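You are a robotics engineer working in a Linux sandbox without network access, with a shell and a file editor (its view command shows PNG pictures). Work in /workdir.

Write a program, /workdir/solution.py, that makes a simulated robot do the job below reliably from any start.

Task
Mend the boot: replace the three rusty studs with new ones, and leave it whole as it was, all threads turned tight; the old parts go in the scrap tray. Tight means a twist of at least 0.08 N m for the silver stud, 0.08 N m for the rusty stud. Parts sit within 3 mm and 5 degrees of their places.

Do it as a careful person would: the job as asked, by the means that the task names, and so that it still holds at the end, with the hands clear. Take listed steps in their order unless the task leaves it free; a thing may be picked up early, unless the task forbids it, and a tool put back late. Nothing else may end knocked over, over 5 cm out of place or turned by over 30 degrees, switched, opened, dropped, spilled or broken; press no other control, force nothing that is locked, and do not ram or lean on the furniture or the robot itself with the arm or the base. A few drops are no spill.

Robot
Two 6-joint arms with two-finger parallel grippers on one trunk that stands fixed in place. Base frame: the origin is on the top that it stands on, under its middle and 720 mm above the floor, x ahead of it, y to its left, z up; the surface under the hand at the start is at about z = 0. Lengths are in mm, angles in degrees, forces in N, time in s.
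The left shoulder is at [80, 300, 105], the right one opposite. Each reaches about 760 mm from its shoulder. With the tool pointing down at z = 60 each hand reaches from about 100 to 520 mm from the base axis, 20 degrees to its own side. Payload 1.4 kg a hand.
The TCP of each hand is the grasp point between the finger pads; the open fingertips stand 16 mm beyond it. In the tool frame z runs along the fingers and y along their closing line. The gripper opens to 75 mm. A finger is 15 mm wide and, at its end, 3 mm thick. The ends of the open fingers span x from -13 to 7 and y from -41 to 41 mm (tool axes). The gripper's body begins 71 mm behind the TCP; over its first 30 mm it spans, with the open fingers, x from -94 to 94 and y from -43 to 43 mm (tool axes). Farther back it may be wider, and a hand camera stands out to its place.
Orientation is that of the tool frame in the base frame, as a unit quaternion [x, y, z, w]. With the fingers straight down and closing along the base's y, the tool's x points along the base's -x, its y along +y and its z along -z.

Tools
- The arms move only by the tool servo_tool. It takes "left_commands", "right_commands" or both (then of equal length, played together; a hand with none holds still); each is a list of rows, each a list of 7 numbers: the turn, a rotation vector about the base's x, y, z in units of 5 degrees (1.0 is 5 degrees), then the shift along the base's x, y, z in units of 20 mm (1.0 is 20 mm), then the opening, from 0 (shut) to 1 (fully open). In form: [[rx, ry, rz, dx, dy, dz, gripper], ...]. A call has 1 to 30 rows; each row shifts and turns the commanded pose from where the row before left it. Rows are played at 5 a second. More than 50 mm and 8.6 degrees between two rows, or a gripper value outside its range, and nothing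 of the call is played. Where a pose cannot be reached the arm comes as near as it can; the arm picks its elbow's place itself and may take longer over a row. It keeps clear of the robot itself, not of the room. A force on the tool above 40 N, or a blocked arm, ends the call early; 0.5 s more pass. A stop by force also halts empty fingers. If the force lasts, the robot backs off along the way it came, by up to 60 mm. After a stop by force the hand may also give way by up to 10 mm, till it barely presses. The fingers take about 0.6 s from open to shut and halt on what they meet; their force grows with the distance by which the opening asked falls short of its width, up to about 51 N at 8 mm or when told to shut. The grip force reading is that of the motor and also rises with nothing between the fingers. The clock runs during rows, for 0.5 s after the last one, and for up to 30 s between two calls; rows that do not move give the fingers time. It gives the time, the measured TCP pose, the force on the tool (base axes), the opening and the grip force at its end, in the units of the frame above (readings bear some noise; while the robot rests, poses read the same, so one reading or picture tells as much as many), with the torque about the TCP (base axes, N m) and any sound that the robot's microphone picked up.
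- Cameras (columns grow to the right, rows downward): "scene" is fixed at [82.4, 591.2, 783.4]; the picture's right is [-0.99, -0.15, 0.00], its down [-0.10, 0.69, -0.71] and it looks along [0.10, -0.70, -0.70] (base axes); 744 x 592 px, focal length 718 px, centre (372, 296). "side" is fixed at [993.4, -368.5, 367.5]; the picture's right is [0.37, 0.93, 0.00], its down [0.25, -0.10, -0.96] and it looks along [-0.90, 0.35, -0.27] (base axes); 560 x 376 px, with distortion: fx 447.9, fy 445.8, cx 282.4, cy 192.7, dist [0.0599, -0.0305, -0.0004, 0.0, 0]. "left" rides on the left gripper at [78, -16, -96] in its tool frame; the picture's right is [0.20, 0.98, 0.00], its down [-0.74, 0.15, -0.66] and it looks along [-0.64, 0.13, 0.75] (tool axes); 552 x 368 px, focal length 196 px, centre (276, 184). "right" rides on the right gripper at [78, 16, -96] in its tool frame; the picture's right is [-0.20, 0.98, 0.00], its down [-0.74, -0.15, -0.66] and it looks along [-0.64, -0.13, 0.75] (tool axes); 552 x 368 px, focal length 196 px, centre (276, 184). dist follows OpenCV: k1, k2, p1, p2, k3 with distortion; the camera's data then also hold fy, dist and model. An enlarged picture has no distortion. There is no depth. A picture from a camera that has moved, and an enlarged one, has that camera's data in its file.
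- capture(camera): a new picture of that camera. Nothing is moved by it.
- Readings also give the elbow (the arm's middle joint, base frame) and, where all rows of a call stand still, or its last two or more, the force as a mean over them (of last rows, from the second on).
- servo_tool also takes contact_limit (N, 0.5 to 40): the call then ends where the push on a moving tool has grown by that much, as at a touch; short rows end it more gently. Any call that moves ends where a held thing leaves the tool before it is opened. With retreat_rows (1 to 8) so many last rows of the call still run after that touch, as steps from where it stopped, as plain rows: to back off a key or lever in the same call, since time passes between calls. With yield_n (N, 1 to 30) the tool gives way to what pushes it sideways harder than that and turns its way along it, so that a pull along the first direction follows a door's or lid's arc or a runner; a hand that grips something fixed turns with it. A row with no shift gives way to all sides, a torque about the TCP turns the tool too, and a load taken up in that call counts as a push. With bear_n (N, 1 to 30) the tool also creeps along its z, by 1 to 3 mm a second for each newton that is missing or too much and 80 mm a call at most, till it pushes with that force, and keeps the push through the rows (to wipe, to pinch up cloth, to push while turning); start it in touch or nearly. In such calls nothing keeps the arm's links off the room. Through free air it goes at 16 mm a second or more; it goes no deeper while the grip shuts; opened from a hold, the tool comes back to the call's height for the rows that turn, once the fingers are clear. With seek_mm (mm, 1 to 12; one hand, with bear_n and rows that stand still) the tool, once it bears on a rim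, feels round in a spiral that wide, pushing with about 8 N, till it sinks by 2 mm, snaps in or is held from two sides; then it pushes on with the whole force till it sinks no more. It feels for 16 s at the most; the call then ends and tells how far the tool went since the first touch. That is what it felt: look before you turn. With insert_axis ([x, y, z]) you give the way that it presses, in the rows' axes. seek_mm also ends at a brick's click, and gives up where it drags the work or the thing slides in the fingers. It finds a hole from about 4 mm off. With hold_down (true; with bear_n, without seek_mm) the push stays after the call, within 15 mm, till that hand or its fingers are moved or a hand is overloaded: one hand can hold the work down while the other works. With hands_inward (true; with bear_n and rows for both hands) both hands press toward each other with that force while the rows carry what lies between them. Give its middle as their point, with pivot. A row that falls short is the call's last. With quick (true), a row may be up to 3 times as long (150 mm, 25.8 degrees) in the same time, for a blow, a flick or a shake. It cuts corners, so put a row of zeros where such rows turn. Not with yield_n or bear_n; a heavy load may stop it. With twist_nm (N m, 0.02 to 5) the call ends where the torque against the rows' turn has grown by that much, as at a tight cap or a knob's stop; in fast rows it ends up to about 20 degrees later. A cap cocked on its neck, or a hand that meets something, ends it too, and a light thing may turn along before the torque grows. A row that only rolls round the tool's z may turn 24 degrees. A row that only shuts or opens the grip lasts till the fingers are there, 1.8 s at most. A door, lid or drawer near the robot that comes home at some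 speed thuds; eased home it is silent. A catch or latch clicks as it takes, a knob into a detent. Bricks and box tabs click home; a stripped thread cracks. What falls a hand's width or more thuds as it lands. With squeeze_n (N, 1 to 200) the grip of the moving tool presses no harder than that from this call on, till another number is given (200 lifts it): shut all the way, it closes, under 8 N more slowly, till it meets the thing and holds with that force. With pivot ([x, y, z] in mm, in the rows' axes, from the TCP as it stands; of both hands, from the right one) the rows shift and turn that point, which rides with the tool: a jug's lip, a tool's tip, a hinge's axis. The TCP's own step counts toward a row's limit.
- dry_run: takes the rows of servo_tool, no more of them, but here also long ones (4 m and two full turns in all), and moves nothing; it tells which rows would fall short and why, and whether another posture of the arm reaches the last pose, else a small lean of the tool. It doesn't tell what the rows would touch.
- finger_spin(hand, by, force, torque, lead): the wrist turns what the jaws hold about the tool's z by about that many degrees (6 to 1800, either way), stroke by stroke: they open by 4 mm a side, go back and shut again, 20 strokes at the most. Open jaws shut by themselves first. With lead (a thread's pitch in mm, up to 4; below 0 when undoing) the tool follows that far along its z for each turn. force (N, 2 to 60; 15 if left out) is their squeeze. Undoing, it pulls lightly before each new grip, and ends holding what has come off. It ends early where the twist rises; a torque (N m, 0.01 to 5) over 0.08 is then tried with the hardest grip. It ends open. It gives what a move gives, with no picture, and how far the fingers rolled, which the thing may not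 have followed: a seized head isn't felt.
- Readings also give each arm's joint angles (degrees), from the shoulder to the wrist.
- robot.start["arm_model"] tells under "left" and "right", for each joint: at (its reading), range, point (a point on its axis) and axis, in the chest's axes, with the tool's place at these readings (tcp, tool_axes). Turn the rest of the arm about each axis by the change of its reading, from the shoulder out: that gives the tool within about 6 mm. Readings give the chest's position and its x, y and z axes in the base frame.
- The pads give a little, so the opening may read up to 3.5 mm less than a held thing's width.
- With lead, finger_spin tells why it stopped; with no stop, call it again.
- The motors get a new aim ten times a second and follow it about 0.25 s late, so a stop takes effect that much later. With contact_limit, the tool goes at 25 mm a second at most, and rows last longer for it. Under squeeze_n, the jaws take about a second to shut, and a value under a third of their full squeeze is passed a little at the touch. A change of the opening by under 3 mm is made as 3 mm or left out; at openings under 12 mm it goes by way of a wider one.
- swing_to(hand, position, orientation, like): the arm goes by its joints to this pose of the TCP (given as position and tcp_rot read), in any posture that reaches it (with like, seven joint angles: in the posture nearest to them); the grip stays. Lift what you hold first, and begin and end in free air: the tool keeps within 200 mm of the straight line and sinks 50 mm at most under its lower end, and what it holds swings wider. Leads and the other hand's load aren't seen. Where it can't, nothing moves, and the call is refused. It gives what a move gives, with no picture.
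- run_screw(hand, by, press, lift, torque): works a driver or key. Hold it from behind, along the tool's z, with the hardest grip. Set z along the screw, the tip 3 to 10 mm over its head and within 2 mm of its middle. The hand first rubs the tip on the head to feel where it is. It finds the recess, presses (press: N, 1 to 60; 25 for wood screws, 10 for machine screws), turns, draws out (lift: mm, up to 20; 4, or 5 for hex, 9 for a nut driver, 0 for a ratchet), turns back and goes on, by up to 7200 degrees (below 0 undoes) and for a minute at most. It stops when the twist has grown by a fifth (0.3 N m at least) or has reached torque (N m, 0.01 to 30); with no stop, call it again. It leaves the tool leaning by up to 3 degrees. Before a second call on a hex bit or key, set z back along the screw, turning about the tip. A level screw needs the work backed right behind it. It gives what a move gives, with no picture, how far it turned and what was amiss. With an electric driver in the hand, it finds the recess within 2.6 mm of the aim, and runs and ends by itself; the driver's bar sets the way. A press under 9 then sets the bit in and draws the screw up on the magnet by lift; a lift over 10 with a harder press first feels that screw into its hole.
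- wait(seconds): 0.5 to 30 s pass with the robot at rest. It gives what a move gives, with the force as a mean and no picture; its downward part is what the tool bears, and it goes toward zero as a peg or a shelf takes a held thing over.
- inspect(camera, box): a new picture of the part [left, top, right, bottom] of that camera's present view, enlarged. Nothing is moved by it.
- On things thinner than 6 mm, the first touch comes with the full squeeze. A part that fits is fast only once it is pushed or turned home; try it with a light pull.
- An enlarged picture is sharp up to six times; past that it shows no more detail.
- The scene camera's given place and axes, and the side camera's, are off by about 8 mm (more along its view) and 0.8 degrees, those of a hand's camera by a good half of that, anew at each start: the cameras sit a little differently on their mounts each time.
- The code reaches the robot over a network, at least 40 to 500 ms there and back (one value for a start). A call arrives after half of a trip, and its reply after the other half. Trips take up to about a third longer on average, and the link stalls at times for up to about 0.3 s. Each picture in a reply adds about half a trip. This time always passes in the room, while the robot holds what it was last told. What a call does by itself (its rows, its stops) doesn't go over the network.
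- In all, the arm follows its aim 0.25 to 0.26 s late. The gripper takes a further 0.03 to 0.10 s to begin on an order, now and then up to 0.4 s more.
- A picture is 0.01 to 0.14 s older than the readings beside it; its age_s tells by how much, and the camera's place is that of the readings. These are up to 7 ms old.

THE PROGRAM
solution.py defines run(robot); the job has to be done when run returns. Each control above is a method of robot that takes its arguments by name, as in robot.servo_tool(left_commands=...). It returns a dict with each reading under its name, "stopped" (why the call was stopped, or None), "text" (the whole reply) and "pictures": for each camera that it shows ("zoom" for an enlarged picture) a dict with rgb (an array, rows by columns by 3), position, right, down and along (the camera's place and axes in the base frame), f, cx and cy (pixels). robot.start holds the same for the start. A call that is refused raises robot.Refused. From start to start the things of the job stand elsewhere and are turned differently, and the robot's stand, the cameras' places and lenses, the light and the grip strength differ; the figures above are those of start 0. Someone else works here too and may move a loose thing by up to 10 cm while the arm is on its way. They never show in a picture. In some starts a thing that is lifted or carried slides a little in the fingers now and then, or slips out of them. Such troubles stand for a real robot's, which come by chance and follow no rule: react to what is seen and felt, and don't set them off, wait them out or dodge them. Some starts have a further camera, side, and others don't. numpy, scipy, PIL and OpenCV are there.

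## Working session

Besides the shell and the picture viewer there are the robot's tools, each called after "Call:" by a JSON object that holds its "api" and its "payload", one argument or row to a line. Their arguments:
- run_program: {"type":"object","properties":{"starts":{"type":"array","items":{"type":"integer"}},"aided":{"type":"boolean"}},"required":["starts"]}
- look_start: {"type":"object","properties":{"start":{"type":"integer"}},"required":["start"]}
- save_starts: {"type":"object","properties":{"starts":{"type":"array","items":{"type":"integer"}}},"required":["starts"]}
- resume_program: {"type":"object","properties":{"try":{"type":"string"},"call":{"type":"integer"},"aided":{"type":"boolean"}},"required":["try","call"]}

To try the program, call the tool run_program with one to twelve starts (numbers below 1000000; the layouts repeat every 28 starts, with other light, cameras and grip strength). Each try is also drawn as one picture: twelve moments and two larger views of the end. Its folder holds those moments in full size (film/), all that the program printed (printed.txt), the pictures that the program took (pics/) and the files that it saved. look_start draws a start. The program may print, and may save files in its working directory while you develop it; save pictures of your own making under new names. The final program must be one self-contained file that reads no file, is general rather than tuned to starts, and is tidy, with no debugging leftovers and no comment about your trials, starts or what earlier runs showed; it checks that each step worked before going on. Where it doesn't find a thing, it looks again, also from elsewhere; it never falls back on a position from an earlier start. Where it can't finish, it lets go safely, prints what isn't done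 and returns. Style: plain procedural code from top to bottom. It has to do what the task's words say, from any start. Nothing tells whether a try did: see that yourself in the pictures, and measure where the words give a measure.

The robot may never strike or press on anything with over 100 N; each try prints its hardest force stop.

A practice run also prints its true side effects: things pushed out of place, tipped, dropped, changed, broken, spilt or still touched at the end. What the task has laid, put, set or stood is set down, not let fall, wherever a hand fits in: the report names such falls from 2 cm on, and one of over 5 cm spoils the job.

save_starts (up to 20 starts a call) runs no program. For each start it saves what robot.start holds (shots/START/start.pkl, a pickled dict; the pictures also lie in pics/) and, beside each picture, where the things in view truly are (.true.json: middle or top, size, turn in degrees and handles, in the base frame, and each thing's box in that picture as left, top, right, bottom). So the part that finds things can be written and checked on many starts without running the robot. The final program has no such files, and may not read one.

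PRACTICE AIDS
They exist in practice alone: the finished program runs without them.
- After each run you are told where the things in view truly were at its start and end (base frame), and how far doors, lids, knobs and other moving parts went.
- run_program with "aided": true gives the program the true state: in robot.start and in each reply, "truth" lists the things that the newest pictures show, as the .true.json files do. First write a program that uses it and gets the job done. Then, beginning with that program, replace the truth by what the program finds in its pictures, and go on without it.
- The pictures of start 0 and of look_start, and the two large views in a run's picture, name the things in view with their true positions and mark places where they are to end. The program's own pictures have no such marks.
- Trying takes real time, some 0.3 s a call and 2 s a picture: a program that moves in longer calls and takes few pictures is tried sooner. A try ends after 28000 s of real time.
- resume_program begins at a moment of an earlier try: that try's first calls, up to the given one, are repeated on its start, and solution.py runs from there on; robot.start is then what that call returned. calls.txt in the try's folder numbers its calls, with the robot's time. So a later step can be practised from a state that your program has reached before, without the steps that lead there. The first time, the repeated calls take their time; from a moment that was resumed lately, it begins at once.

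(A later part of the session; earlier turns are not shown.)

```bash
cd /workdir; cat src/a_arm.py src/b_edges.py
```

```text
import functools

import cv2
import numpy as np
from scipy.optimize import least_squares
from scipy.spatial.transform import Rotation

STATE = {}
ARM = {'left': {'slots': np.arange(12)}, 'right': {'slots': np.arange(12, 24)}}


class Trouble(Exception):
    """A step didn't work and has to be begun again."""


# ---------------------------------------------------------------- geometry

UP = np.array([0.0, 0.0, 1.0])
DOWN = np.diag([-1.0, 1.0, -1.0])


def unit(v):
    v = np.asarray(v, float)
    return v / (np.linalg.norm(v) + 1e-12)


def rot(degrees):
    """Rotation matrix of a rotation vector."""
    return cv2.Rodrigues(np.radians(np.asarray(degrees, float)))[0]


def rotvec(R):
    return Rotation.from_matrix(R).as_rotvec(degrees=True)


def spin(yaw):
    return rot([0, 0, yaw])


def facing(yaw, lean=0.0):
    """Tool axes with the camera looking toward yaw, and the fingers leaning that way from straight down."""
    return spin(yaw) @ rot([0, -lean, 0]) @ DOWN


def heading(v):
    return float(np.degrees(np.arctan2(v[1], v[0])))


def wrap(angle, period=360):
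    return (angle + period / 2) % period - period / 2


def turn_onto(a, b):
    """The least rotation that takes the direction a to b."""
    axis = np.cross(unit(a), unit(b))
    return rot(unit(axis) * np.degrees(np.arctan2(np.linalg.norm(axis), unit(a) @ unit(b))))


# ---------------------------------------------------------------- arms

JOINTS = [0, 1, 3, 4, 5, 6]
PLAY = np.array([0.28, 0.65, 0.6, 0.58, 0.47, 0.4])     # degrees by which friction makes each joint trail its aim


def call(name, **arguments):
    try:
        reply = getattr(STATE['robot'], name)(**arguments)
    except STATE['robot'].Refused as refusal:
        raise Trouble(f'{name} was refused: {refusal}') from None
    if 'time' in reply:
        STATE['reading'] = reply
    return reply


def reading(hand, name):
    return STATE['reading'][f'{hand}_{name}']


def read_pose(hand):
    return np.array(reading(hand, 'position')), Rotation.from_quat(reading(hand, 'tcp_rot')).as_matrix()


def set_up_arm(hand):
    start = STATE['reading']
    model = {key: np.array(value, float) for key, value in start['arm_model'][hand].items()}
    ARM[hand].update(model=model, chest=np.array(start['chest position']), limits=model['range'][JOINTS] + [1.2, -1.2],
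                     aim=read_pose(hand), sag=np.zeros(6), opening=1.0,
                     offsets=np.zeros(6), shift=np.zeros(3), twist=np.eye(3), parked=False)
    ARM[hand]['sighted at'] = joints(hand)


def forward(hand, q):
    """Tool pose and Jacobian (per degree) at the joint angles q."""
    model = ARM[hand]['model']
    R, t, axes, points = np.eye(3), ARM[hand]['chest'], np.zeros((6, 3)), np.zeros((6, 3))
    for i, j in enumerate(JOINTS):
        axes[i], points[i] = R @ unit(model['axis'][j]), R @ model['point'][j] + t
        T = rot(axes[i] * (q[i] - model['at'][j]))
        R, t = T @ R, T @ (t - points[i]) + points[i]
    p = R @ model['tcp'] + t
    return p, R @ model['tool_axes'].T, np.vstack([np.radians(np.cross(axes, p - points)).T, axes.T])


def inverse(hand, p, R, q):
    """Joint angles near q for a tool pose; NaN where there are none."""
    q = np.array(q, float)
    for _ in range(30):
        p_now, R_now, J = forward(hand, q)
        error = np.r_[p - p_now, rotvec(R @ R_now.T)]
        if np.abs(error).max() < 0.01:
            return q
        step = np.linalg.solve(J.T @ J + 1e-4 * np.eye(6), J.T @ error)
        q += step * min(1.0, 25 / np.abs(step).max())
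    return np.full(6, np.nan)


def joints(hand):
    q = np.array(reading(hand, 'joint angles'))[JOINTS]
    fine = inverse(hand, *read_pose(hand), q)
    return fine if np.abs(fine - q).max() < 1 else q


def tool(hand, q=None):
    """Where the tool is believed to be truly: the readings with the corrections found by sight."""
    arm = ARM[hand]
    p, R, _ = forward(hand, (joints(hand) if q is None else q) + arm['offsets'])
    return p + arm['shift'], arm['twist'] @ R


def posture(hand, p, R):
    """Rough joint angles for a tool pose."""
    turn = bearing(hand, p + R @ [-44, 0, -170])
    pitch, swing, roll = Rotation.from_matrix(spin(-turn) @ R @ DOWN).as_euler('YXZ', degrees=True)
    mirror = ARM[hand]['model']['axis'][0][2]
    return np.array([mirror * turn, 10, 105, 65 + pitch, 90 - mirror * swing, -mirror * roll])


def solve(hand, p, R, near=None):
    """Joint readings at which the tool truly has this pose."""
    arm = ARM[hand]
    near = posture(hand, p, R) if near is None else near
    return inverse(hand, p - arm['shift'], arm['twist'].T @ R, near + arm['offsets']) - arm['offsets']


def reaching(hand, p, R, near=None):
    """Joint readings for a pose. Where the joints' limits forbid it, the tool turns away by as little as will do."""
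    def misfit(q):
        p_now, R_now = tool(hand, q)
        return np.r_[p_now - p, 0.1 * rotvec(R_now @ R.T)]

    near = posture(hand, p, R) if near is None else near
    exact, limits = solve(hand, p, R, near), (ARM[hand]['limits'] + [0.5, -0.5]).T
    if leeway(hand, exact) > 0.5:
        return exact
    nearest = least_squares(misfit, np.clip(near, *limits), bounds=limits, method='dogbox', x_scale=10.0, ftol=1e-5, xtol=1e-5)
    if np.linalg.norm(nearest.fun[:3]) > 15:
        raise Trouble('a place is out of reach')
    return nearest.x


def leeway(hand, q):
    """Degrees left to the nearest joint limit."""
    limits = ARM[hand]['limits']
    return -180.0 if np.isnan(q).any() else min((q - limits[:, 0]).min(), (limits[:, 1] - q).min())


def bearing(hand, p):
    return heading(p - ARM[hand]['model']['point'][0])


def send(hand, aims, rest=0, **options):
    """Plays the poses in aims as rows. Tells whether the twist that was watched for ended them."""
    arm = ARM[hand]
    aims = list(aims) + [aims[-1]] * rest
    for first in range(0, len(aims), 30):
        rows = []
        for p, R in aims[first:first + 30]:
            row = np.r_[rotvec(R @ arm['aim'][1].T) / 5, (p - arm['aim'][0]) / 20, arm['opening']]
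            rows.append(np.round(row, 5).tolist())
            arm['aim'] = p, R
        reply = call('servo_tool', **{f'{hand}_commands': rows}, **options)
        if reply['stopped'] or 'now the measured' in reply['text']:
            arm['aim'] = read_pose(hand)
        elif 'out of reach' in reply['text']:
            arm['aim'] = read_pose(hand)
            call('swing_to', hand=hand, position=reading(hand, 'position'), orientation=reading(hand, 'tcp_rot'), like=reading(hand, 'joint angles'))
            raise Trouble(f'the {hand} hand could not go where it was sent')
        if reply['stopped']:
            if 'twist_nm' in options and 'torque grew' in reply['stopped']:
                return True
            raise Trouble(reply['stopped'])
    return False


def follow(hand, path, speed=30.0, rate=7.5, free=True, share=0.9, **options):
    """Takes the joints along a path, each led by its play so that friction doesn't bend the way."""
    arm, start = ARM[hand], joints(hand)
    limits = arm['limits']
    aims, before, lead = [arm['aim']], start, np.zeros(6)
    if rate > 8:
        options['quick'] = True
    for q in path:
        lead = np.where(np.abs(q - before) > 0.04, share * PLAY * np.sign(q - before), 0.7 * lead)
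        p, R, _ = forward(hand, np.clip(q + lead + arm['sag'], *limits.T))
        p0, R0 = aims[-1]
        turn = rotvec(R @ R0.T)
        parts = int(max(np.linalg.norm(p - p0) / (speed + 12), np.linalg.norm(turn) / (rate + 3 if rate > 8 else 8.5))) + 1
        aims += [(p0 + (p - p0) * i / parts, rot(turn * i / parts) @ R0) for i in range(1, parts + 1)]
        before = q
    stopped = send(hand, aims[1:], **options)
    if free and not stopped:
        now = joints(hand)
        lag = inverse(hand, *arm['aim'], now) - now
        if not np.isnan(lag).any():
            moved = (np.abs(now - start) > 0.25) & (np.abs(lead) == share * PLAY)
            sag = np.where(moved, 0.6 * arm['sag'] + 0.4 * (lag - lead / share), arm['sag'])
            arm['sag'] = np.clip(np.clip(sag, lag - PLAY, lag + PLAY), -1.2, 1.2)
    return stopped


def line(hand, p, R, speed=30.0, rate=7.0, start=None):
    """Joint path for a straight way to a pose."""
    q = joints(hand) if start is None else start
    p0, R0 = tool(hand, q)
    turn = rotvec(R @ R0.T)
    count = int(max(np.linalg.norm(p - p0) / speed, np.linalg.norm(turn) / rate)) + 1
    path = []
    for i in range(1, count + 1):
        q = reaching(hand, p0 + (p - p0) * i / count, rot(turn * i / count) @ R0, q)
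        path.append(q)
    return path


def move(hand, p, R, speed=30.0, rate=7.0, **options):
    follow(hand, line(hand, p, R, speed, rate), speed, rate, **options)


def between(hand, start, goal):
    """Joint path on which all joints move together."""
    poses = [forward(hand, start + (goal - start) * t) for t in np.linspace(0, 1, 21)]
    pace = max(max(np.linalg.norm(b[0] - a[0]) / 30, np.linalg.norm(rotvec(b[1] @ a[1].T)) / 12)
               for a, b in zip(poses, poses[1:]))
    return list(np.linspace(start, goal, int(20 * pace) + 2)[1:])


def settle(hand, p, R, point, within, tries):
    """Brings a point of the tool (tool axes) to p, with the tool about at R, by small steps of as few joints as will do."""
    for _ in range(tries):
        q = joints(hand)
        p_now, R_now = tool(hand, q)
        error = np.r_[p - p_now - R_now @ point, rotvec(R @ R_now.T)]
        if np.linalg.norm(error[:3]) < within and np.linalg.norm(error[3:]) < 2.5:
            return
        J = forward(hand, q)[2]
        J[:3] += np.radians(np.cross(J[3:].T, R_now @ point)).T
        weight = np.array([1, 1, 1, 0.25, 0.25, 0.25])
        used = np.ones(6, bool)
        for _ in range(3):
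            A = J * used * weight[:, None]
            step = np.linalg.solve(A.T @ A + 0.01 * np.eye(6), A.T @ (error * weight))
            used &= np.abs(step) > 0.07
        follow(hand, [q + 0.8 * step * used], share=0.7)


def open_to(hand, width):
    ARM[hand]['opening'] = min(1.0, width / 75)
    send(hand, [ARM[hand]['aim']], rest=1)


def shut(hand, squeeze):
    """Shuts the fingers and returns the width that they reach."""
    ARM[hand]['opening'] = 0.0
    send(hand, [ARM[hand]['aim']], rest=2, squeeze_n=squeeze)
    return reading(hand, 'grip_width')

# ---------------------------------------------------------------- fitting models to pictures
# A model is a function of the eye's place that gives the visible edges, as rows of point and tangent.


def along_line(corners, step, closed=False, trim=0.0):
    """Evenly spaced edge rows along a polyline."""
    corners = np.asarray(corners, float)
    sides = np.diff(np.vstack([corners, corners[:1]]) if closed else corners, axis=0)
    lengths = np.linalg.norm(sides, axis=1)
    keep = lengths > 1e-6
    sides, lengths, corners = sides[keep], lengths[keep], corners[:len(keep)][keep]
    marks = np.r_[0, np.cumsum(lengths)]
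    count = max(1, round((marks[-1] - 2 * trim) / step))
    s = trim + (np.arange(count) + 0.5) * (marks[-1] - 2 * trim) / count
    i = np.clip(np.searchsorted(marks, s) - 1, 0, len(lengths) - 1)
    tangents = sides[i] / lengths[i, None]
    return np.c_[corners[i] + tangents * (s - marks[i])[:, None], tangents]


def ring(centre, radius, count):
    a = np.arange(count) * 2 * np.pi / count
    outward = np.c_[np.cos(a), np.sin(a), np.zeros(count)]
    return np.c_[centre + radius * outward, np.cross(UP, outward)]


def outline(profile, eye, step):
    """Silhouette of a convex turned body with the profile (radius, height)."""
    view = unit(eye - UP * profile[:, 1].mean())
    across = unit(np.cross(view, [0.013, 0.007, 1]))
    a = (np.arange(48)[:, None] + 0.5) * np.pi / 24
    normal = np.cos(a) * across + np.sin(a) * np.cross(view, across) + view * 0.8 * profile[:, 0].max() / np.linalg.norm(eye)
    radial = np.hypot(normal[:, :1], normal[:, 1:2]) + 1e-9
    k = np.argmax(radial * profile[:, 0] + normal[:, 2:] * profile[:, 1], axis=1)
    return along_line(np.c_[normal[:, :2] / radial * profile[k, :1], profile[k, 1]], step, True)


def unhidden(edges, eye, inside, depth=28.0):
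    """The edges whose line of sight doesn't pass through the solid that inside tells."""
    rays = eye - edges[:, :3]
    rays /= np.linalg.norm(rays, axis=1)[:, None]
    samples = edges[:, None, :3] + np.geomspace(0.7, depth, 14)[:, None] * rays[:, None]
    return edges[~inside(samples).any(axis=1)]


def placed(edges, p, R):
    return np.c_[edges[:, :3] @ R.T + p, edges[:, 3:] @ R.T]


def project(picture, points):
    d = (np.asarray(points, float) - picture['eye']) @ picture['axes']
    return picture['centre'] + picture['f'] * d[..., :2] / np.maximum(d[..., 2:], 1.0)


def on_level(picture, pixels, z):
    """Where the rays through these pixels meet the height z."""
    pixels = np.asarray(pixels, float)
    rays = np.concatenate([(pixels - picture['centre']) / picture['f'], np.ones(pixels.shape[:-1] + (1,))], -1) @ picture['axes'].T
    return picture['eye'] + rays * (z - picture['eye'][2]) / np.minimum(rays[..., 2:], -1e-3)


def in_view(picture, points, margin=3):
    """Which points show in the picture, clear of its border and of the hand."""
    height, width = picture['hidden'].shape
    u, v = np.moveaxis(project(picture, points), -1, 0)
    inside = (u > margin) & (u < width - margin) & (v > margin) & (v < height - margin)
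    return inside & (picture['hidden'][np.clip(v, 0, height - 1).astype(int), np.clip(u, 0, width - 1).astype(int)] == 0)


def visible(picture, model, p, R):
    edges = placed(model((picture['eye'] - p) @ R), p, R)
    return edges[in_view(picture, edges[:, :3])]


def edge_normals(picture, edges):
    pixels = project(picture, edges[:, :3])
    tangents = project(picture, edges[:, :3] + 0.1 * edges[:, 3:]) - pixels
    tangents /= np.linalg.norm(tangents, axis=1)[:, None] + 1e-9
    return pixels, np.c_[-tangents[:, 1], tangents[:, 0]]


def contrast(picture, pixels, normals, blur=0.9):
    """Contrast across edges with these normals at the pixels (edges by samples by 2)."""
    key = ('gradient', round(blur, 1))
    if key not in picture:
        smooth = cv2.GaussianBlur(np.sqrt(picture['rgb'].astype(np.float32) + 6) * 10, (0, 0), key[1])
        picture[key] = [cv2.Sobel(smooth, cv2.CV_32F, dx, 1 - dx, scale=0.125) for dx in (1, 0)]
    at = (pixels - 0.5).astype(np.float32)
    gx, gy = (cv2.remap(g, at, None, cv2.INTER_LINEAR) for g in picture[key])
    nx, ny = normals.astype(np.float32).T[:, :, None, None]
    across, along = gx * nx + gy * ny, gy * nx - gx * ny
    across, along = (np.sqrt(np.einsum('ijk,ijk->ij', g, g) / 3) for g in (across, along))
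    return np.maximum(across - 0.7 * along, 0)


def match_edges(picture, edges, reach):
    """For each edge: its pixel, normal, distance to the best edge within reach and that edge's weight."""
    pixels, normals = edge_normals(picture, edges)
    s = np.arange(-reach, reach + 0.1, 0.5)
    g = contrast(picture, pixels[:, None] + s[:, None] * normals[:, None], normals)
    peak = np.zeros(g.shape, bool)
    peak[:, 1:-1] = (g[:, 1:-1] >= g[:, :-2]) & (g[:, 1:-1] > g[:, 2:])
    merit = peak * g / (g + 2.5) * np.exp(-0.5 * (s / (0.7 * reach)) ** 2)
    k, i = np.clip(merit.argmax(axis=1), 1, len(s) - 2), np.arange(len(edges))
    a, b, c = g[i, k - 1], g[i, k], g[i, k + 1]
    distance = s[k] + 0.5 * np.clip((a - c) / (2 * (a - 2 * b + c) - 1e-6), -1, 1)
    return pixels, normals, distance, np.where(merit.max(axis=1) > 0, b ** 2 / (b ** 2 + 1), 0)


def fit(pictures, model, p, R, reaches, doubt=(30, 30, 30, 10, 10, 10), prior=None, axes=np.eye(3)):
    """Refines a model's pose. Returns it with the share of edges found and the information matrix."""
    p0, R0 = prior or (p, R)
    stiffness = np.asarray(doubt, float) ** -2
    for reach in reaches:
        rows = []
        for picture in pictures:
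            edges = visible(picture, model, p, R)
            if len(edges) < 8:
                continue
            pixels, normals, distance, weight = match_edges(picture, edges, reach)
            depth = (edges[:, :3] - picture['eye']) @ picture['axes'][:, 2:]
            slope = np.c_[picture['f'] * normals, -(normals * (pixels - picture['centre'])).sum(axis=1)] @ picture['axes'].T / depth
            rows.append(np.c_[slope @ axes, np.radians(np.cross(edges[:, :3] - p, slope)) @ axes, distance, weight])
        if not rows:
            return p, R, 0.0, np.zeros((6, 6))
        rows = np.vstack(rows)
        J, distance, weight = rows[:, :6], rows[:, 6], rows[:, 7]
        back = np.r_[(p0 - p) @ axes, rotvec(R0 @ R.T) @ axes]
        step, scale = np.zeros(6), max(0.6, 0.3 * reach)
        for _ in range(5):
            w = weight / (1 + ((distance - J @ step) / scale) ** 2) ** 2 / (2 * scale) ** 2
            information = J.T @ (J * w[:, None])
            step = np.linalg.solve(information + np.diag(stiffness), J.T @ (w * distance) + back * stiffness)
        p, R = p + axes @ step[:3], rot(axes @ step[3:]) @ R
    return p, R, float(np.mean(weight * np.exp(-0.5 * ((distance - J @ step) / 0.8) ** 2))), information


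def grid(axes, spans, steps):
    ticks = [np.arange(-int(span / step), int(span / step) + 1) * step for span, step in zip(spans, steps)]
    return np.stack([t.ravel() for t in np.meshgrid(*ticks)], axis=1) @ np.asarray(axes)


def best_shift(picture, edges, shifts, blur):
    """The shift under which the edges meet most contrast, and its score."""
    if len(edges) < 8:
        return np.zeros(3), 0.0
    normals, scores = edge_normals(picture, edges)[1], []
    for part in np.array_split(shifts, len(shifts) // 4000 + 1):
        points = edges[:, None, :3] + part
        g = contrast(picture, project(picture, points), normals, blur) * blur
        scores.append(np.where(in_view(picture, points), g / (g + 2.5), 0.1).mean(axis=0))
    scores = np.concatenate(scores)
    return shifts[scores.argmax()], float(scores.max())


def top_view(picture, middle, span, step):
    """The picture laid flat at the height of middle: the cells' places, their colours and whether they are seen."""
    x, y = np.meshgrid(*[np.arange(-span, span, step)] * 2)
    places = middle + np.dstack([x, y, 0 * x])
    rgb = cv2.GaussianBlur(picture['rgb'], (0, 0), max(0.3, 0.3 * step * picture['f'] / np.linalg.norm(picture['eye'] - middle)))
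    return places, cv2.remap(rgb, (project(picture, places) - 0.5).astype(np.float32), None, cv2.INTER_LINEAR), in_view(picture, places)


def search(picture, model, middle, turns, span, step):
    """For each of the turns, the score and the place, level with middle, at which a model suits a picture best."""
    eye = picture['eye'] - middle
    figures = []
    for R in turns:
        edges = placed(model(eye @ R), 0, R)
        edges = edges[np.abs(edges[:, 2]) * span < 4 * step * eye[2]]
        a, b = (eye[:2] + (ends - eye)[:, :2] * eye[2] / (eye[2] - ends[:, 2:]) for ends in (edges[:, :3], edges[:, :3] + 0.1 * edges[:, 3:]))
        figures.append((np.rint(a / step).astype(int), 2 * np.arctan2(*(b - a).T)))
    half = max(np.abs(cells).max() for cells, _ in figures)
    places, colours, seen = top_view(picture, middle, span + half * step, step)
    gx, gy = (cv2.Sobel(np.sqrt(colours.astype(np.float32) + 6) * 10, cv2.CV_32F, dx, 1 - dx, scale=0.125) for dx in (1, 0))
    field = np.dstack([(gx * gx - gy * gy).mean(axis=2), (2 * gx * gy).mean(axis=2)])
    size = np.linalg.norm(field, axis=2)
    sharp = cv2.morphologyEx(np.sqrt(size), cv2.MORPH_TOPHAT, np.ones((5, 5)))
    field = cv2.GaussianBlur(field * (seen * sharp / (sharp + 1.5) / (size + 1e-6))[..., None], (0, 0), 1.0)
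    found = []
    for R, (cells, angles) in zip(turns, figures):
        kernel = np.zeros((2 * half + 1, 2 * half + 1, 2), np.float32)
        np.add.at(kernel, tuple(cells.T[::-1] + half), np.c_[np.cos(angles), -np.sin(angles)] / len(cells))
        _, score, _, (x, y) = cv2.minMaxLoc(cv2.matchTemplate(field, kernel, cv2.TM_CCORR))
        found.append((score, places[y + half, x + half], R))
    return sorted(found, key=lambda pose: -pose[0])


def locate(picture, model, middle, turns, span, step, doubt, heights=(0,), count=4):
    """Searches a picture for a model and fits it. Returns its pose and the share of all its edges that are found."""
    best = middle, turns[0], 0.0
    for height in heights:
        for _, p, R in search(picture, model, middle + UP * height, turns, span, step)[:count]:
            p, R, quality, _ = fit([picture], model, p, R, [8, 6, 4, 3, 2, 2], doubt)
            quality *= np.sqrt(in_view(picture, placed(model((picture['eye'] - p) @ R), p, R)[:, :3]).mean())
            best = max(best, (p, R, quality), key=lambda pose: pose[2])
    return best
```

```bash
cd /workdir; cat src/c_models.py src/d_sight.py src/e_ways.py
```

```text
# ---------------------------------------------------------------- shapes
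# Stud axes: the origin is in the hexagon's middle, z runs to the dome and x to a corner.

HEX_RADIUS, HEX_HALF, TIP = 17 / np.sqrt(3), 4.5, 10.5
DOME = np.array([[7.95, 4.5], [6.1, 11.0], [5.8, 11.9], [4.95, 12.75], [3.6, 13.45], [1.9, 13.9], [0.0, 14.05]])
CORNERS = [spin(a) @ [HEX_RADIUS, 0, -HEX_HALF] for a in range(0, 361, 60)]
FLATS = np.array([spin(a)[:, 0] for a in (30, 90, 150)])
HEX_EDGES = np.vstack([along_line(ends, 1.5, trim=0.6) for a, b in zip(CORNERS, CORNERS[1:])
                       for ends in ([a, b], [a + 2 * HEX_HALF * UP, b + 2 * HEX_HALF * UP], [a, a + 2 * HEX_HALF * UP])])
PROFILE = np.vstack([[[2.5, -TIP], [8.5, -HEX_HALF], [8.5, HEX_HALF]], DOME])
BALL = np.array([unit(v) for v in grid(np.eye(3), [1] * 3, [1] * 3)])

# Boot axes: the origin is in the middle of the sole's face, x runs to the toe and z up.
SOLE_HEIGHT, BOSS_RADIUS, BOSS_HEIGHT, INSERT_RADIUS = 107.0, 10.75, 7.0, 4.5
LAST_HALF, LAST_HEIGHT = np.array([133, 56]), 20.0      # of the plate that the boot stands on
SEATS = np.array([[x, side * y, BOSS_HEIGHT] for x, y in ((-98.2, 21.4), (24.4, 29.85), (81.2, 25.9)) for side in (-1, 1)])
WORN = 3                # how many of the seats hold rusty studs
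SOLE = np.array([[-131.9, 3.0], [-127.9, 19.5], [-117.6, 30.2], [-105, 33.6], [-93, 35.4], [-60, 34.5], [-30, 34.5], [-21, 35.2],
                 [0, 39.5], [25, 45.35], [59, 46.7], [81, 43.75], [100, 37.2], [111.5, 30.3], [127.3, 14.0], [131.9, 3.0]])
SOLE_RIM = np.c_[np.vstack([SOLE * [1, -1], SOLE[::-1]]), np.zeros(2 * len(SOLE))]
STRIPE = [[-70.2, -4.75, 1.1], [103.8, -4.75, 1.1], [103.8, 4.75, 1.1], [-70.2, 4.75, 1.1]]
BOOT_EDGES = np.vstack([along_line(SOLE_RIM, 3, True), along_line(SOLE_RIM - 5.8 * UP, 3, True), along_line(STRIPE, 2.5, True)]
                       + [ring(seat - UP * drop, BOSS_RADIUS, 30) for seat in SEATS for drop in (0, BOSS_HEIGHT)])

# Board, tray and cup: the origin is in the middle of the top face or rim.
BOARD_HEIGHT, BOARD_HALF, RACK_HEIGHT, RACK_HALF, RACK_MIDDLE = 8.0, np.array([100, 110]), 10.0, np.array([75, 16]), np.array([0, -72])
TRAY_DEPTH, TRAY_HALF = 18.0, np.array([75, 55])
CUP_HEIGHT, CUP_RADIUS, CUP_FOOT = 95.0, 38.0, 32.0


def extent(axis, direction):
    """How far a stud with this axis reaches from its middle in a direction."""
    along = np.clip(axis @ direction, -1, 1)
    return (PROFILE @ [np.sqrt(1 - along ** 2), along]).max()


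def in_stud(points):
    radius, z = np.hypot(points[..., 0], points[..., 1]), points[..., 2]
    hexagon = (np.abs(points @ FLATS.T).max(axis=-1) < 8.42) & (np.abs(z) < HEX_HALF - 0.08)
    dome = (z > 0) & (radius < np.interp(z, DOME[:, 1], DOME[:, 0]) - 0.25)
    return hexagon | dome | ((z > 0.1 - TIP) & (z < 0) & (radius < 2.3))


def stud_model(eye):
    shank = np.array([[2.5, -HEX_HALF], [2.5, -TIP]])
    return unhidden(np.vstack([HEX_EDGES, outline(DOME, eye, 1.5), outline(shank, eye, 1.2)]), eye, in_stud)


def boot_model(eye):
    """The sole with its bosses, the brass inserts of empty seats and the domes of the studs that are known to sit tight."""
    seated = SEATS[[state in ('rusty', 'silver', 'unknown') for state in STATE['seats']]]

    def inside(points):
        solid = (points[..., 2] < -0.05) & (np.abs(points[..., 1]) < np.interp(points[..., 0], *SOLE.T, left=-1, right=-1) - 0.1)
        for seat, state in zip(SEATS, STATE['seats']):
            top = -0.05 if state == 'empty' else 15
            solid |= (np.hypot(points[..., 0] - seat[0], points[..., 1] - seat[1]) < BOSS_RADIUS - 0.15 - 0.25 * np.maximum(points[..., 2] - seat[2], 0)) & (points[..., 2] < seat[2] + top)
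        return solid

    domes = [placed(outline(DOME, eye - seat, 1.5), seat, np.eye(3)) for seat in seated + HEX_HALF * UP]
    inserts = [ring(seat, INSERT_RADIUS, 16) for seat, state in zip(SEATS, STATE['seats']) if state == 'empty']
    return unhidden(np.vstack([BOOT_EDGES] + domes + inserts), eye, inside, 40)


def box_edges(eye, middle, half, top, bottom, trim=2.0):
    """The top edges of an upright box, and its bottom edges on the sides that face the eye."""
    corners = middle + half * np.array([[-1, -1], [1, -1], [1, 1], [-1, 1], [-1, -1]])
    upper = np.vstack([along_line(np.c_[[a, b], [top, top]], 3, trim=trim) for a, b in zip(corners, corners[1:])])
    facing = (np.cross(upper[:, 3:], UP) * (eye - upper[:, :3])).sum(axis=1) > 0.15 * abs(eye[2])
    return np.vstack([upper, placed(upper[facing], UP * (bottom - top), np.eye(3))])


def board_model(eye):
    holes = [ring(np.r_[RACK_MIDDLE + [x, 0], RACK_HEIGHT], 3, 12) for x in (-50, 0, 50)]
    return np.vstack([box_edges(eye, 0, BOARD_HALF, 0, -BOARD_HEIGHT), box_edges(eye, RACK_MIDDLE, RACK_HALF, RACK_HEIGHT, 0)] + holes)


def tray_model(eye):
    return box_edges(eye, 0, TRAY_HALF, 0, -TRAY_DEPTH - 4, 14)


def cup_model(eye):
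    return np.vstack([ring(np.zeros(3), CUP_RADIUS, 60), outline(np.array([[CUP_FOOT, -CUP_HEIGHT], [CUP_RADIUS, 0]]), eye, 4)])


def finger_edges(width):
    lines = np.array([[[6, 3.0, 15], [6, 7.7, -11]], [[6, 7.7, -11], [6, 12.2, -22]], [[6, 0.5, 16], [6, 2.6, 16]],
                      [[5, 0, 16], [-5, 0, 16]], [[-7, 0, 14.9], [-30.6, 0.8, -12]]]) + [0, width / 2, 0]
    return np.vstack([along_line(ends * [1, side, 1], 1.0) for ends in lines for side in (-1, 1)])


def hand_solids(width):
    """Convex parts that cover the fingers and the gripper's front, in tool axes."""
    tip = [(6.5, 16.5, 3.3), (-7, 16.5, 3.3), (6.5, -11, 8.2), (-31, -11, 8.2)]
    root = [(6.5, -11, 8.2), (-31, -11, 8.2), (8, -70, 36), (-56, -40, 20), (-95, -60, 25)]
    fingers = [np.array([[x, side * (width / 2 + y), z] for x, z, thick in part for y in (0, thick)])
               for part in (tip, root) for side in (-1, 1)]
    return fingers + [np.array([[x, y, z] for x in (-95, 9) for y in (-50, 50) for z in (-66, -100)])]


# ---------------------------------------------------------------- the hand cameras


def tints(rgb):
    """How much redder than green, and how much greener than blue, colours are."""
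    red, green, blue = np.moveaxis(np.log(np.asarray(rgb, np.float32) + 8), -1, 0)
    return red - green, green - blue


def shoot(camera, box=None):
    """A whole or enlarged picture, freed of the colour cast that the camera showed at the start."""
    if box is None:
        data = call('capture', camera=camera)['pictures'][camera]
    else:
        data = call('inspect', camera=camera, box=[int(round(side)) for side in box])['pictures']['zoom']
    red, yellow = np.clip(np.median(tints(STATE['robot'].start['pictures'][camera]['rgb']), axis=(1, 2)), -0.15, 0.15)
    return dict(rgb=np.clip(data['rgb'] * np.exp([-red, 0, yellow]) + 0.5, 0, 255).astype(np.uint8),
                f=data['f'], centre=np.array([data['cx'], data['cy']]), eye=np.array(data['position']),
                axes=np.column_stack([data['right'], data['down'], data['along']]), hidden=np.zeros(data['rgb'].shape[:2], np.uint8))


def zoom_box(hand, point, zoom):
    """The part of a hand's view that shows a point (tool axes) enlarged."""
    camera = ARM[hand]['camera']
    half = camera['size'] / 2 / zoom
    middle = np.clip(project(camera, point), half, camera['size'] - half)
    return np.r_[middle - half, middle + half]


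def calibrate_camera(hand):
    """Finds the hand camera's true place on the gripper from the open fingers. Tells whether they showed clearly."""
    p, R = read_pose(hand)
    whole = STATE['robot'].start['pictures'][hand]
    camera = ARM[hand]['camera'] = dict(f=whole['f'], centre=np.array([whole['cx'], whole['cy']]), size=np.array(whole['rgb'].shape[1::-1]))
    edges = finger_edges(reading(hand, 'grip_width'))
    picture = shoot(hand, np.r_[camera['centre'] - [90, 79], camera['centre'] + [94, 44]])
    step = max(0.5, 156 / picture['f'])
    shifts = grid(picture['axes'].T, [17, 17, 28], [step, step, 2.5])
    shift, _ = best_shift(picture, placed(edges[::2], p, R), shifts, 1.2)
    p, R, quality, _ = fit([picture], lambda eye: edges, p + shift, R, [5, 3, 2, 2], (12, 12, 12, 0.4, 0.4, 0.4), (p, R))
    camera.update(eye=(picture['eye'] - p) @ R, axes=R.T @ picture['axes'])
    return quality > 0.65


def put_camera(hand, picture):
    """Sets a hand's picture at the place where that hand is believed to be."""
    p, R = tool(hand)
    camera = ARM[hand]['camera']
    picture.update(eye=p + R @ camera['eye'], axes=R @ camera['axes'])
    return p, R


def hiding(picture, solids):
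    """The picture with convex solids masked."""
    mask = np.zeros_like(picture['hidden'])
    for solid in solids:
        if ((solid - picture['eye']) @ picture['axes'][:, 2]).min() > 5:
            cv2.fillConvexPoly(mask, cv2.convexHull(np.round(project(picture, solid)).astype(np.int32)), 1)
    return dict(picture, hidden=picture['hidden'] | cv2.dilate(mask, np.ones((3, 3))))


def look(hand, at=None, zoom=3.0):
    """A picture from a hand, whole or enlarged about the point at, with the hand itself masked."""
    p, R = tool(hand)
    picture = shoot(hand, None if at is None else zoom_box(hand, (at - p) @ R, zoom))
    put_camera(hand, picture)
    solids = hand_solids(reading(hand, 'grip_width'))
    if at is None and hand == 'right' and STATE['held']:
        solids.append(STATE['held'][0] + 17 * BALL)
    return hiding(picture, [solid @ R.T + p for solid in solids])


def is_rust(rgb):
    red, yellow = tints(rgb)
    return (red > 0.37) & (yellow > 0.2)


def is_green(rgb):
    red, yellow = tints(rgb)
    return (red < -0.18) & (yellow > 0.1)


def is_tan(rgb):
    """The colour of wood and of brass."""
    red, yellow = tints(rgb)
    return (red > 0.1) & (red < 0.4) & (yellow > 0.18)


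def share_of(picture, colour, p, radius):
    """How much of what a picture shows round a point has a colour."""
    points = p + grid(picture['axes'].T[:2], [radius, radius], [radius / 4] * 2)
    pixels = project(picture, points[in_view(picture, points)]).astype(int)
    return colour(picture['rgb'][pixels[:, 1], pixels[:, 0]]).sum() / max(1, len(pixels))


def patches(picture, colour, spread):
    found = cv2.morphologyEx(colour(cv2.blur(picture['rgb'], (3, 3))).astype(np.uint8), cv2.MORPH_OPEN, np.ones((3, 3)))
    return cv2.dilate(found, np.ones((2 * spread + 1, 2 * spread + 1)))


def only_near(picture, colour):
    """The picture with everything masked that isn't near this colour."""
    return dict(picture, hidden=picture['hidden'] | (1 - patches(picture, colour, 9))) if colour else picture


# ---------------------------------------------------------------- keeping track of things and of the arms' errors

BOOT = dict(name='boot', model=boot_model, height=SOLE_HEIGHT, colour=None, slots=np.arange(24, 27))
BOARD = dict(name='board', model=board_model, height=BOARD_HEIGHT, colour=is_tan, turns=range(-32, 33, 4))
TRAY = dict(name='scrap tray', model=tray_model, height=BOARD_HEIGHT + 4 + TRAY_DEPTH, colour=is_green, turns=range(-88, 89, 4))
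FIRST_SPREAD = np.diag(np.r_[([1.5] * 6 + [5] * 3 + [1] * 3) * 2, 25, 25, 2] ** 2)
LOOSELY = (15, 15, 15, 3, 3, 5)     # how far a fit may take the boot from its believed pose


def learn(hand, p, R, information):
    """Shares the difference between the boot's believed and seen pose between it and the arm's errors (a Kalman step)."""
    arm, q = ARM[hand], joints(hand)
    moved = np.abs(q - arm['sighted at']).max()
    strayed = max(0.0, np.linalg.norm((p - BOOT['p'])[:2]) - 12)
    own, spread = np.r_[arm['slots'], BOOT['slots']], STATE['spread']
    spread[own, own] += np.r_[[0] * 6, [0.5 + 0.01 * moved] * 3, [0.25 + 0.005 * moved] * 3, [0.5 + strayed] * 2, 0.25 + strayed / 3] ** 2
    lever = np.eye(6)
    lever[:3, 3:] = np.radians(np.cross(np.eye(3), BOOT['p'] - tool(hand, q)[0])).T
    H = np.zeros((6, len(spread)))
    H[:, own] = np.c_[-lever @ np.c_[forward(hand, q)[2], np.eye(6)], np.eye(6)[:, [0, 1, 5]]]
    spread = STATE['spread'] = np.linalg.inv(np.linalg.inv(spread) + H.T @ information @ H)
    step = spread @ H.T @ information @ np.r_[p - BOOT['p'], rotvec(R @ BOOT['R'].T)]
    arm['sighted at'] = q
    for other in ARM.values():
        offsets, shift, twist = np.split(step[other['slots']], [6, 9])
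        other.update(offsets=other['offsets'] + offsets, shift=other['shift'] + shift, twist=rot(twist) @ other['twist'])
    x, y, yaw = step[BOOT['slots']]
    BOOT.update(p=BOOT['p'] + [x, y, 0], R=spin(yaw) @ BOOT['R'])


def refind(picture):
    """Fits the boot to a picture, searching ever more widely round its believed pose."""
    p, R = BOOT['p'], BOOT['R']
    edges = visible(picture, boot_model, p, R)
    if len(edges) < 50:
        return p, R, 0.0, None
    fits = [fit([picture], boot_model, p, R, [8, 6, 4, 3, 2, 2], LOOSELY)]
    if fits[-1][2] < 0.6:
        shift, _ = best_shift(picture, edges[::3], grid(np.eye(3), [24, 24, 18], [2, 2, 3]), 2.5)
        fits.append(fit([picture], boot_model, p + shift, R, [12, 10, 8, 6, 4, 3, 2, 2], LOOSELY))
    if fits[-1][2] < 0.6:
        turns = [spin(yaw) @ R for yaw in range(-44, 45, 4)]
        p, R, _ = locate(picture, boot_model, p, turns, 130, 2.5, (20, 20, 10, 2, 2, 10), (-14, 0, 14), 2)
        if len(visible(picture, boot_model, p, R)) > 0.6 * len(edges):
            fits.append(fit([picture], boot_model, p, R, [4, 3, 2, 2], LOOSELY))
    return max(fits, key=lambda result: result[2])


def sight(hand, picture, close_up=None):
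    """Corrects the believed poses of a hand and of the boot by a picture, and perhaps an enlarged one. Tells whether the boot is in it."""
    p, R, quality, information = refind(picture)
    if quality < 0.48 or R[2, 2] < 0.99:
        return False
    if close_up:
        p, R, _, information = fit([picture, close_up], boot_model, p, R, [8, 5, 3, 2, 2], LOOSELY)
    for _ in range(2):
        p_old, R_old = tool(hand)
        learn(hand, p, R, information)
        p_new, R_new = put_camera(hand, picture)
        p, R = p_new + R_new @ R_old.T @ (p - p_old), R_new @ R_old.T @ R
        if np.linalg.norm(p_new - p_old) < 2:
            break
    return True


def spot(thing, picture):
    """Sets the board's or the tray's pose from a picture, if enough of it shows there."""
    picture = only_near(picture, thing['colour'])
    if thing is BOARD:
        picture['hidden'] |= patches(picture, is_green, 4)
    turns = [spin(yaw) @ thing['R'] for yaw in thing['turns']]
    p, R, quality = locate(picture, thing['model'], thing['p'], turns, 140, 2.5, (20, 20, 4, 1.5, 1.5, 10), (-8, 0, 8), 2)
    if quality < (0.36 if np.linalg.norm(p - thing['p']) < 25 else 0.5):
        return False
    p = on_level(picture, project(picture, p), thing['height'] + np.clip(p[2] - thing['height'], -8, 6))
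    thing.update(p=np.r_[p[:2], thing['height']], R=spin(heading(R[:, 0])))
    return True


def spot_cups(picture):
    """Notes a cup that a picture shows near the board or near the right hand."""
    for middle in (BOARD['p'], tool('right')[0]):
        p, _, quality = locate(picture, cup_model, np.r_[middle[:2], CUP_HEIGHT], [np.eye(3)], 260, 2.5, (20, 20, 6, 2, 2, 1), (-14, -7, 0, 7, 14))
        if quality > 0.55:
            STATE['cups'] = [cup for cup in STATE['cups'] if np.linalg.norm(cup - p) > 2 * CUP_RADIUS] + [p]


# ---------------------------------------------------------------- choosing poses and ways

CLEAR_HEIGHT = 155.0        # above the boot's studs and whatever stands round the work
POSTS = [(0, 0, 32, 2000), (60, 300, 60, 170), (60, -300, 60, 170)]     # the mast and the arms' feet: x, y, radius, height
PLATE_HALF = np.array([40, 105])                                        # of the plate under an arm's foot
BARE_RADIUS, CLUTTER_HEIGHT = 240.0, 50.0                               # farther from the right foot, low things may lie about
PARKED = {'left': (35, 230), 'right': (-10, 200)}                       # bearing and distance from the arm's foot


@functools.cache
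def hand_points(width):
    """Points on the outside of a gripper, its camera and its wrist, in tool axes."""
    half, lines = width / 2, []
    for side in (-1, 1):
        for y in side * np.array([[half] * 4, [half + 3, half + 8, half + 20, 43]]):
            lines.append(np.c_[[6, 6, 6, -6, -31, -56, -94, -94], y[[2, 1, 0, 0, 1, 2, 2, 3]], [-40, -11, 16, 16, -11, -30, -57, -68]])
    lines += [[[x0, -y, z], [x1, -y, z], [x1, y, z], [x0, y, z], [x0, -y, z]]
              for x0, x1, y, z in ((-94, 8, 43, -68), (-94, 8, 43, -100), (65, 100, 34, -95), (65, 100, 34, -125))]
    corners = [np.array(line, float) for line in lines]
    return np.vstack(corners + [along_line(line, 6)[:, :3] for line in corners] + [ring([-44, 0, z], 36, 12)[:, :3] for z in (-130, -170, -210)])


def outside_box(points, thing, middle, half):
    """Level distance of points from a rectangle in a thing's axes; below zero inside."""
    return (np.abs(((points - thing['p']) @ thing['R'])[..., :2] - middle) - half).max(axis=-1)


def outside_sole(points):
    x, y, _ = np.moveaxis((points - BOOT['p']) @ BOOT['R'], -1, 0)
    return np.maximum(np.abs(y) - np.interp(x, *SOLE.T), np.abs(x) - SOLE[-1, 0])


def seat(k, height=0.0):
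    return BOOT['p'] + BOOT['R'] @ SEATS[k] + UP * height


def ground(p):
    """Height of what a stud at p lies on."""
    if p[2] > SOLE_HEIGHT / 2:
        on_boss = min(np.linalg.norm((p - seat(k))[:2]) for k in range(len(SEATS))) < BOSS_RADIUS
        return SOLE_HEIGHT + BOSS_HEIGHT * on_boss
    if outside_box(p, TRAY, 0, TRAY_HALF) < 0:
        return TRAY['p'][2] - TRAY_DEPTH
    if outside_box(p, BOARD, RACK_MIDDLE, RACK_HALF) < 0:
        return BOARD_HEIGHT + RACK_HEIGHT
    return BOARD_HEIGHT if outside_box(p, BOARD, 0, BOARD_HALF) < 0 else 0.0


def room(p, R, width, floor, spare=None, studs=()):
    """The least gap between a hand at this pose and what stands round it, each gap weighed by how well it is known."""
    points, tips = p + hand_points(width) @ R.T, p + 16 * R[:, 2]
    z = points[:, 2] - 0.045 * np.maximum(np.linalg.norm(points - tips, axis=1) - 25, 0)

    def off(x, y):
        return np.hypot(points[:, 0] - x, points[:, 1] - y)

    tall = [(off(x, y) - radius, height) for x, y, radius, height in POSTS]
    tall += [(off(x, y) - CUP_RADIUS - 3, CUP_HEIGHT + 3) for x, y, _ in STATE['cups']]
    seats = [(off(*seat(k)[:2]) - 10, seat(k, 0 if state == 'empty' else 19)[2]) for k, state in enumerate(STATE['seats']) if k != spare]
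    if floor >= SOLE_HEIGHT:
        close, low = seats, [(outside_sole(points), SOLE_HEIGHT)]
    else:
        tall += seats + [(outside_sole(points) - 8, SOLE_HEIGHT), (outside_box(points, BOOT, 0, LAST_HALF), LAST_HEIGHT)]
        board = outside_box(points, BOARD, 0, BOARD_HALF)
        known = np.max([BARE_RADIUS - off(*POSTS[-1][:2]), 20 - board, 65 - off(*tips[:2])], axis=0) * 3
        close = [(known, CLUTTER_HEIGHT), (np.maximum(known, 8), CUP_HEIGHT)]
        low = [(-np.inf, 0.0), (board, BOARD_HEIGHT), (outside_box(points, BOARD, RACK_MIDDLE, RACK_HALF), BOARD_HEIGHT + RACK_HEIGHT),
               (np.abs(outside_box(points, TRAY, 0, TRAY_HALF - 2)) - 3, TRAY['p'][2]),
               ((np.abs(points[:, :2] - POSTS[-1][:2]) - PLATE_HALF).max(axis=1), 6.0)]
    low += [(off(x, y) - 12, height + 9) for x, y, height in studs]
    return min([np.maximum(beside, 2 * (z - top)).min() / 2.5 for beside, top in tall]
               + [np.maximum(beside, z - top).min() for beside, top in close]
               + [np.maximum(2 * beside, 2 * (z - top) if top > floor + 1 else 10 * (z - top + 1.5)).min() for beside, top in low])


def choose(hand, options, floor, spare=None, studs=(), rise=0.0):
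    """The best of the options (cost, p, R, opening) by the room round the hand and its joints' leeway: p, R, opening and merit."""
    best, best_merit = None, -np.inf
    for cost, p, R, width in sorted(options, key=lambda option: option[0]):
        if 10 - cost <= best_merit:
            break
        gap = min(10.0, room(p, R, width, floor, spare, studs))
        if gap > 0 and gap - cost > best_merit:
            gap = min([gap] + [1.5 * leeway(hand, solve(hand, p + UP * height, R)) + 0.5 for height in {0, rise}])
            if gap > 0 and gap - cost > best_merit:
                best, best_merit = (p, R, width, gap - cost), gap - cost
    return best


def lowest(hand, q):
    p, R = tool(hand, q)
    return p[2] + (np.array([[6, 0, 25], [-6, 0, 25], [-94, 43, -57], [-94, -43, -57], [100, 32, -95], [100, -32, -95]]) @ R[2]).min()


def raised(hand, q):
    """Joint angles that lift the hand clear of everything."""
    p, R = tool(hand, q)
    return q if lowest(hand, q) > CLEAR_HEIGHT else reaching(hand, p + UP * (CLEAR_HEIGHT - lowest(hand, q)), R, q)


def travel(hand, p, R):
    """Goes up, over everything and down again to a pose, after parking the other hand."""
    other = 'left' if hand == 'right' else 'right'
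    if not ARM[other]['parked']:
        park(other)
    go_over(hand, p, R)


def go_over(hand, p, R):
    ARM[hand]['parked'] = False
    goal = reaching(hand, p, R)
    rise, above = raised(hand, joints(hand)), raised(hand, goal)
    over = between(hand, rise, above)
    for q in over:
        q[2] += max(0, CLEAR_HEIGHT - lowest(hand, q)) / min(-2.0, forward(hand, q)[2][2, 2])
    follow(hand, line(hand, *tool(hand, rise), rate=12) + over + line(hand, *tool(hand, goal), rate=12, start=above), rate=12)
    if np.linalg.norm(tool(hand)[0] - tool(hand, goal)[0]) > 25:
        raise Trouble(f'the {hand} hand fell short of its place')


def aloft(hand, yaw, distance):
    """A pose high above the table at this bearing and distance from an arm's foot."""
    return np.r_[ARM[hand]['model']['point'][0][:2], CLEAR_HEIGHT + 26] + spin(yaw) @ [distance, 0, 0], facing(yaw)


def park(hand):
    go_over(hand, *aloft(hand, *PARKED[hand]))
    ARM[hand]['parked'] = True
```

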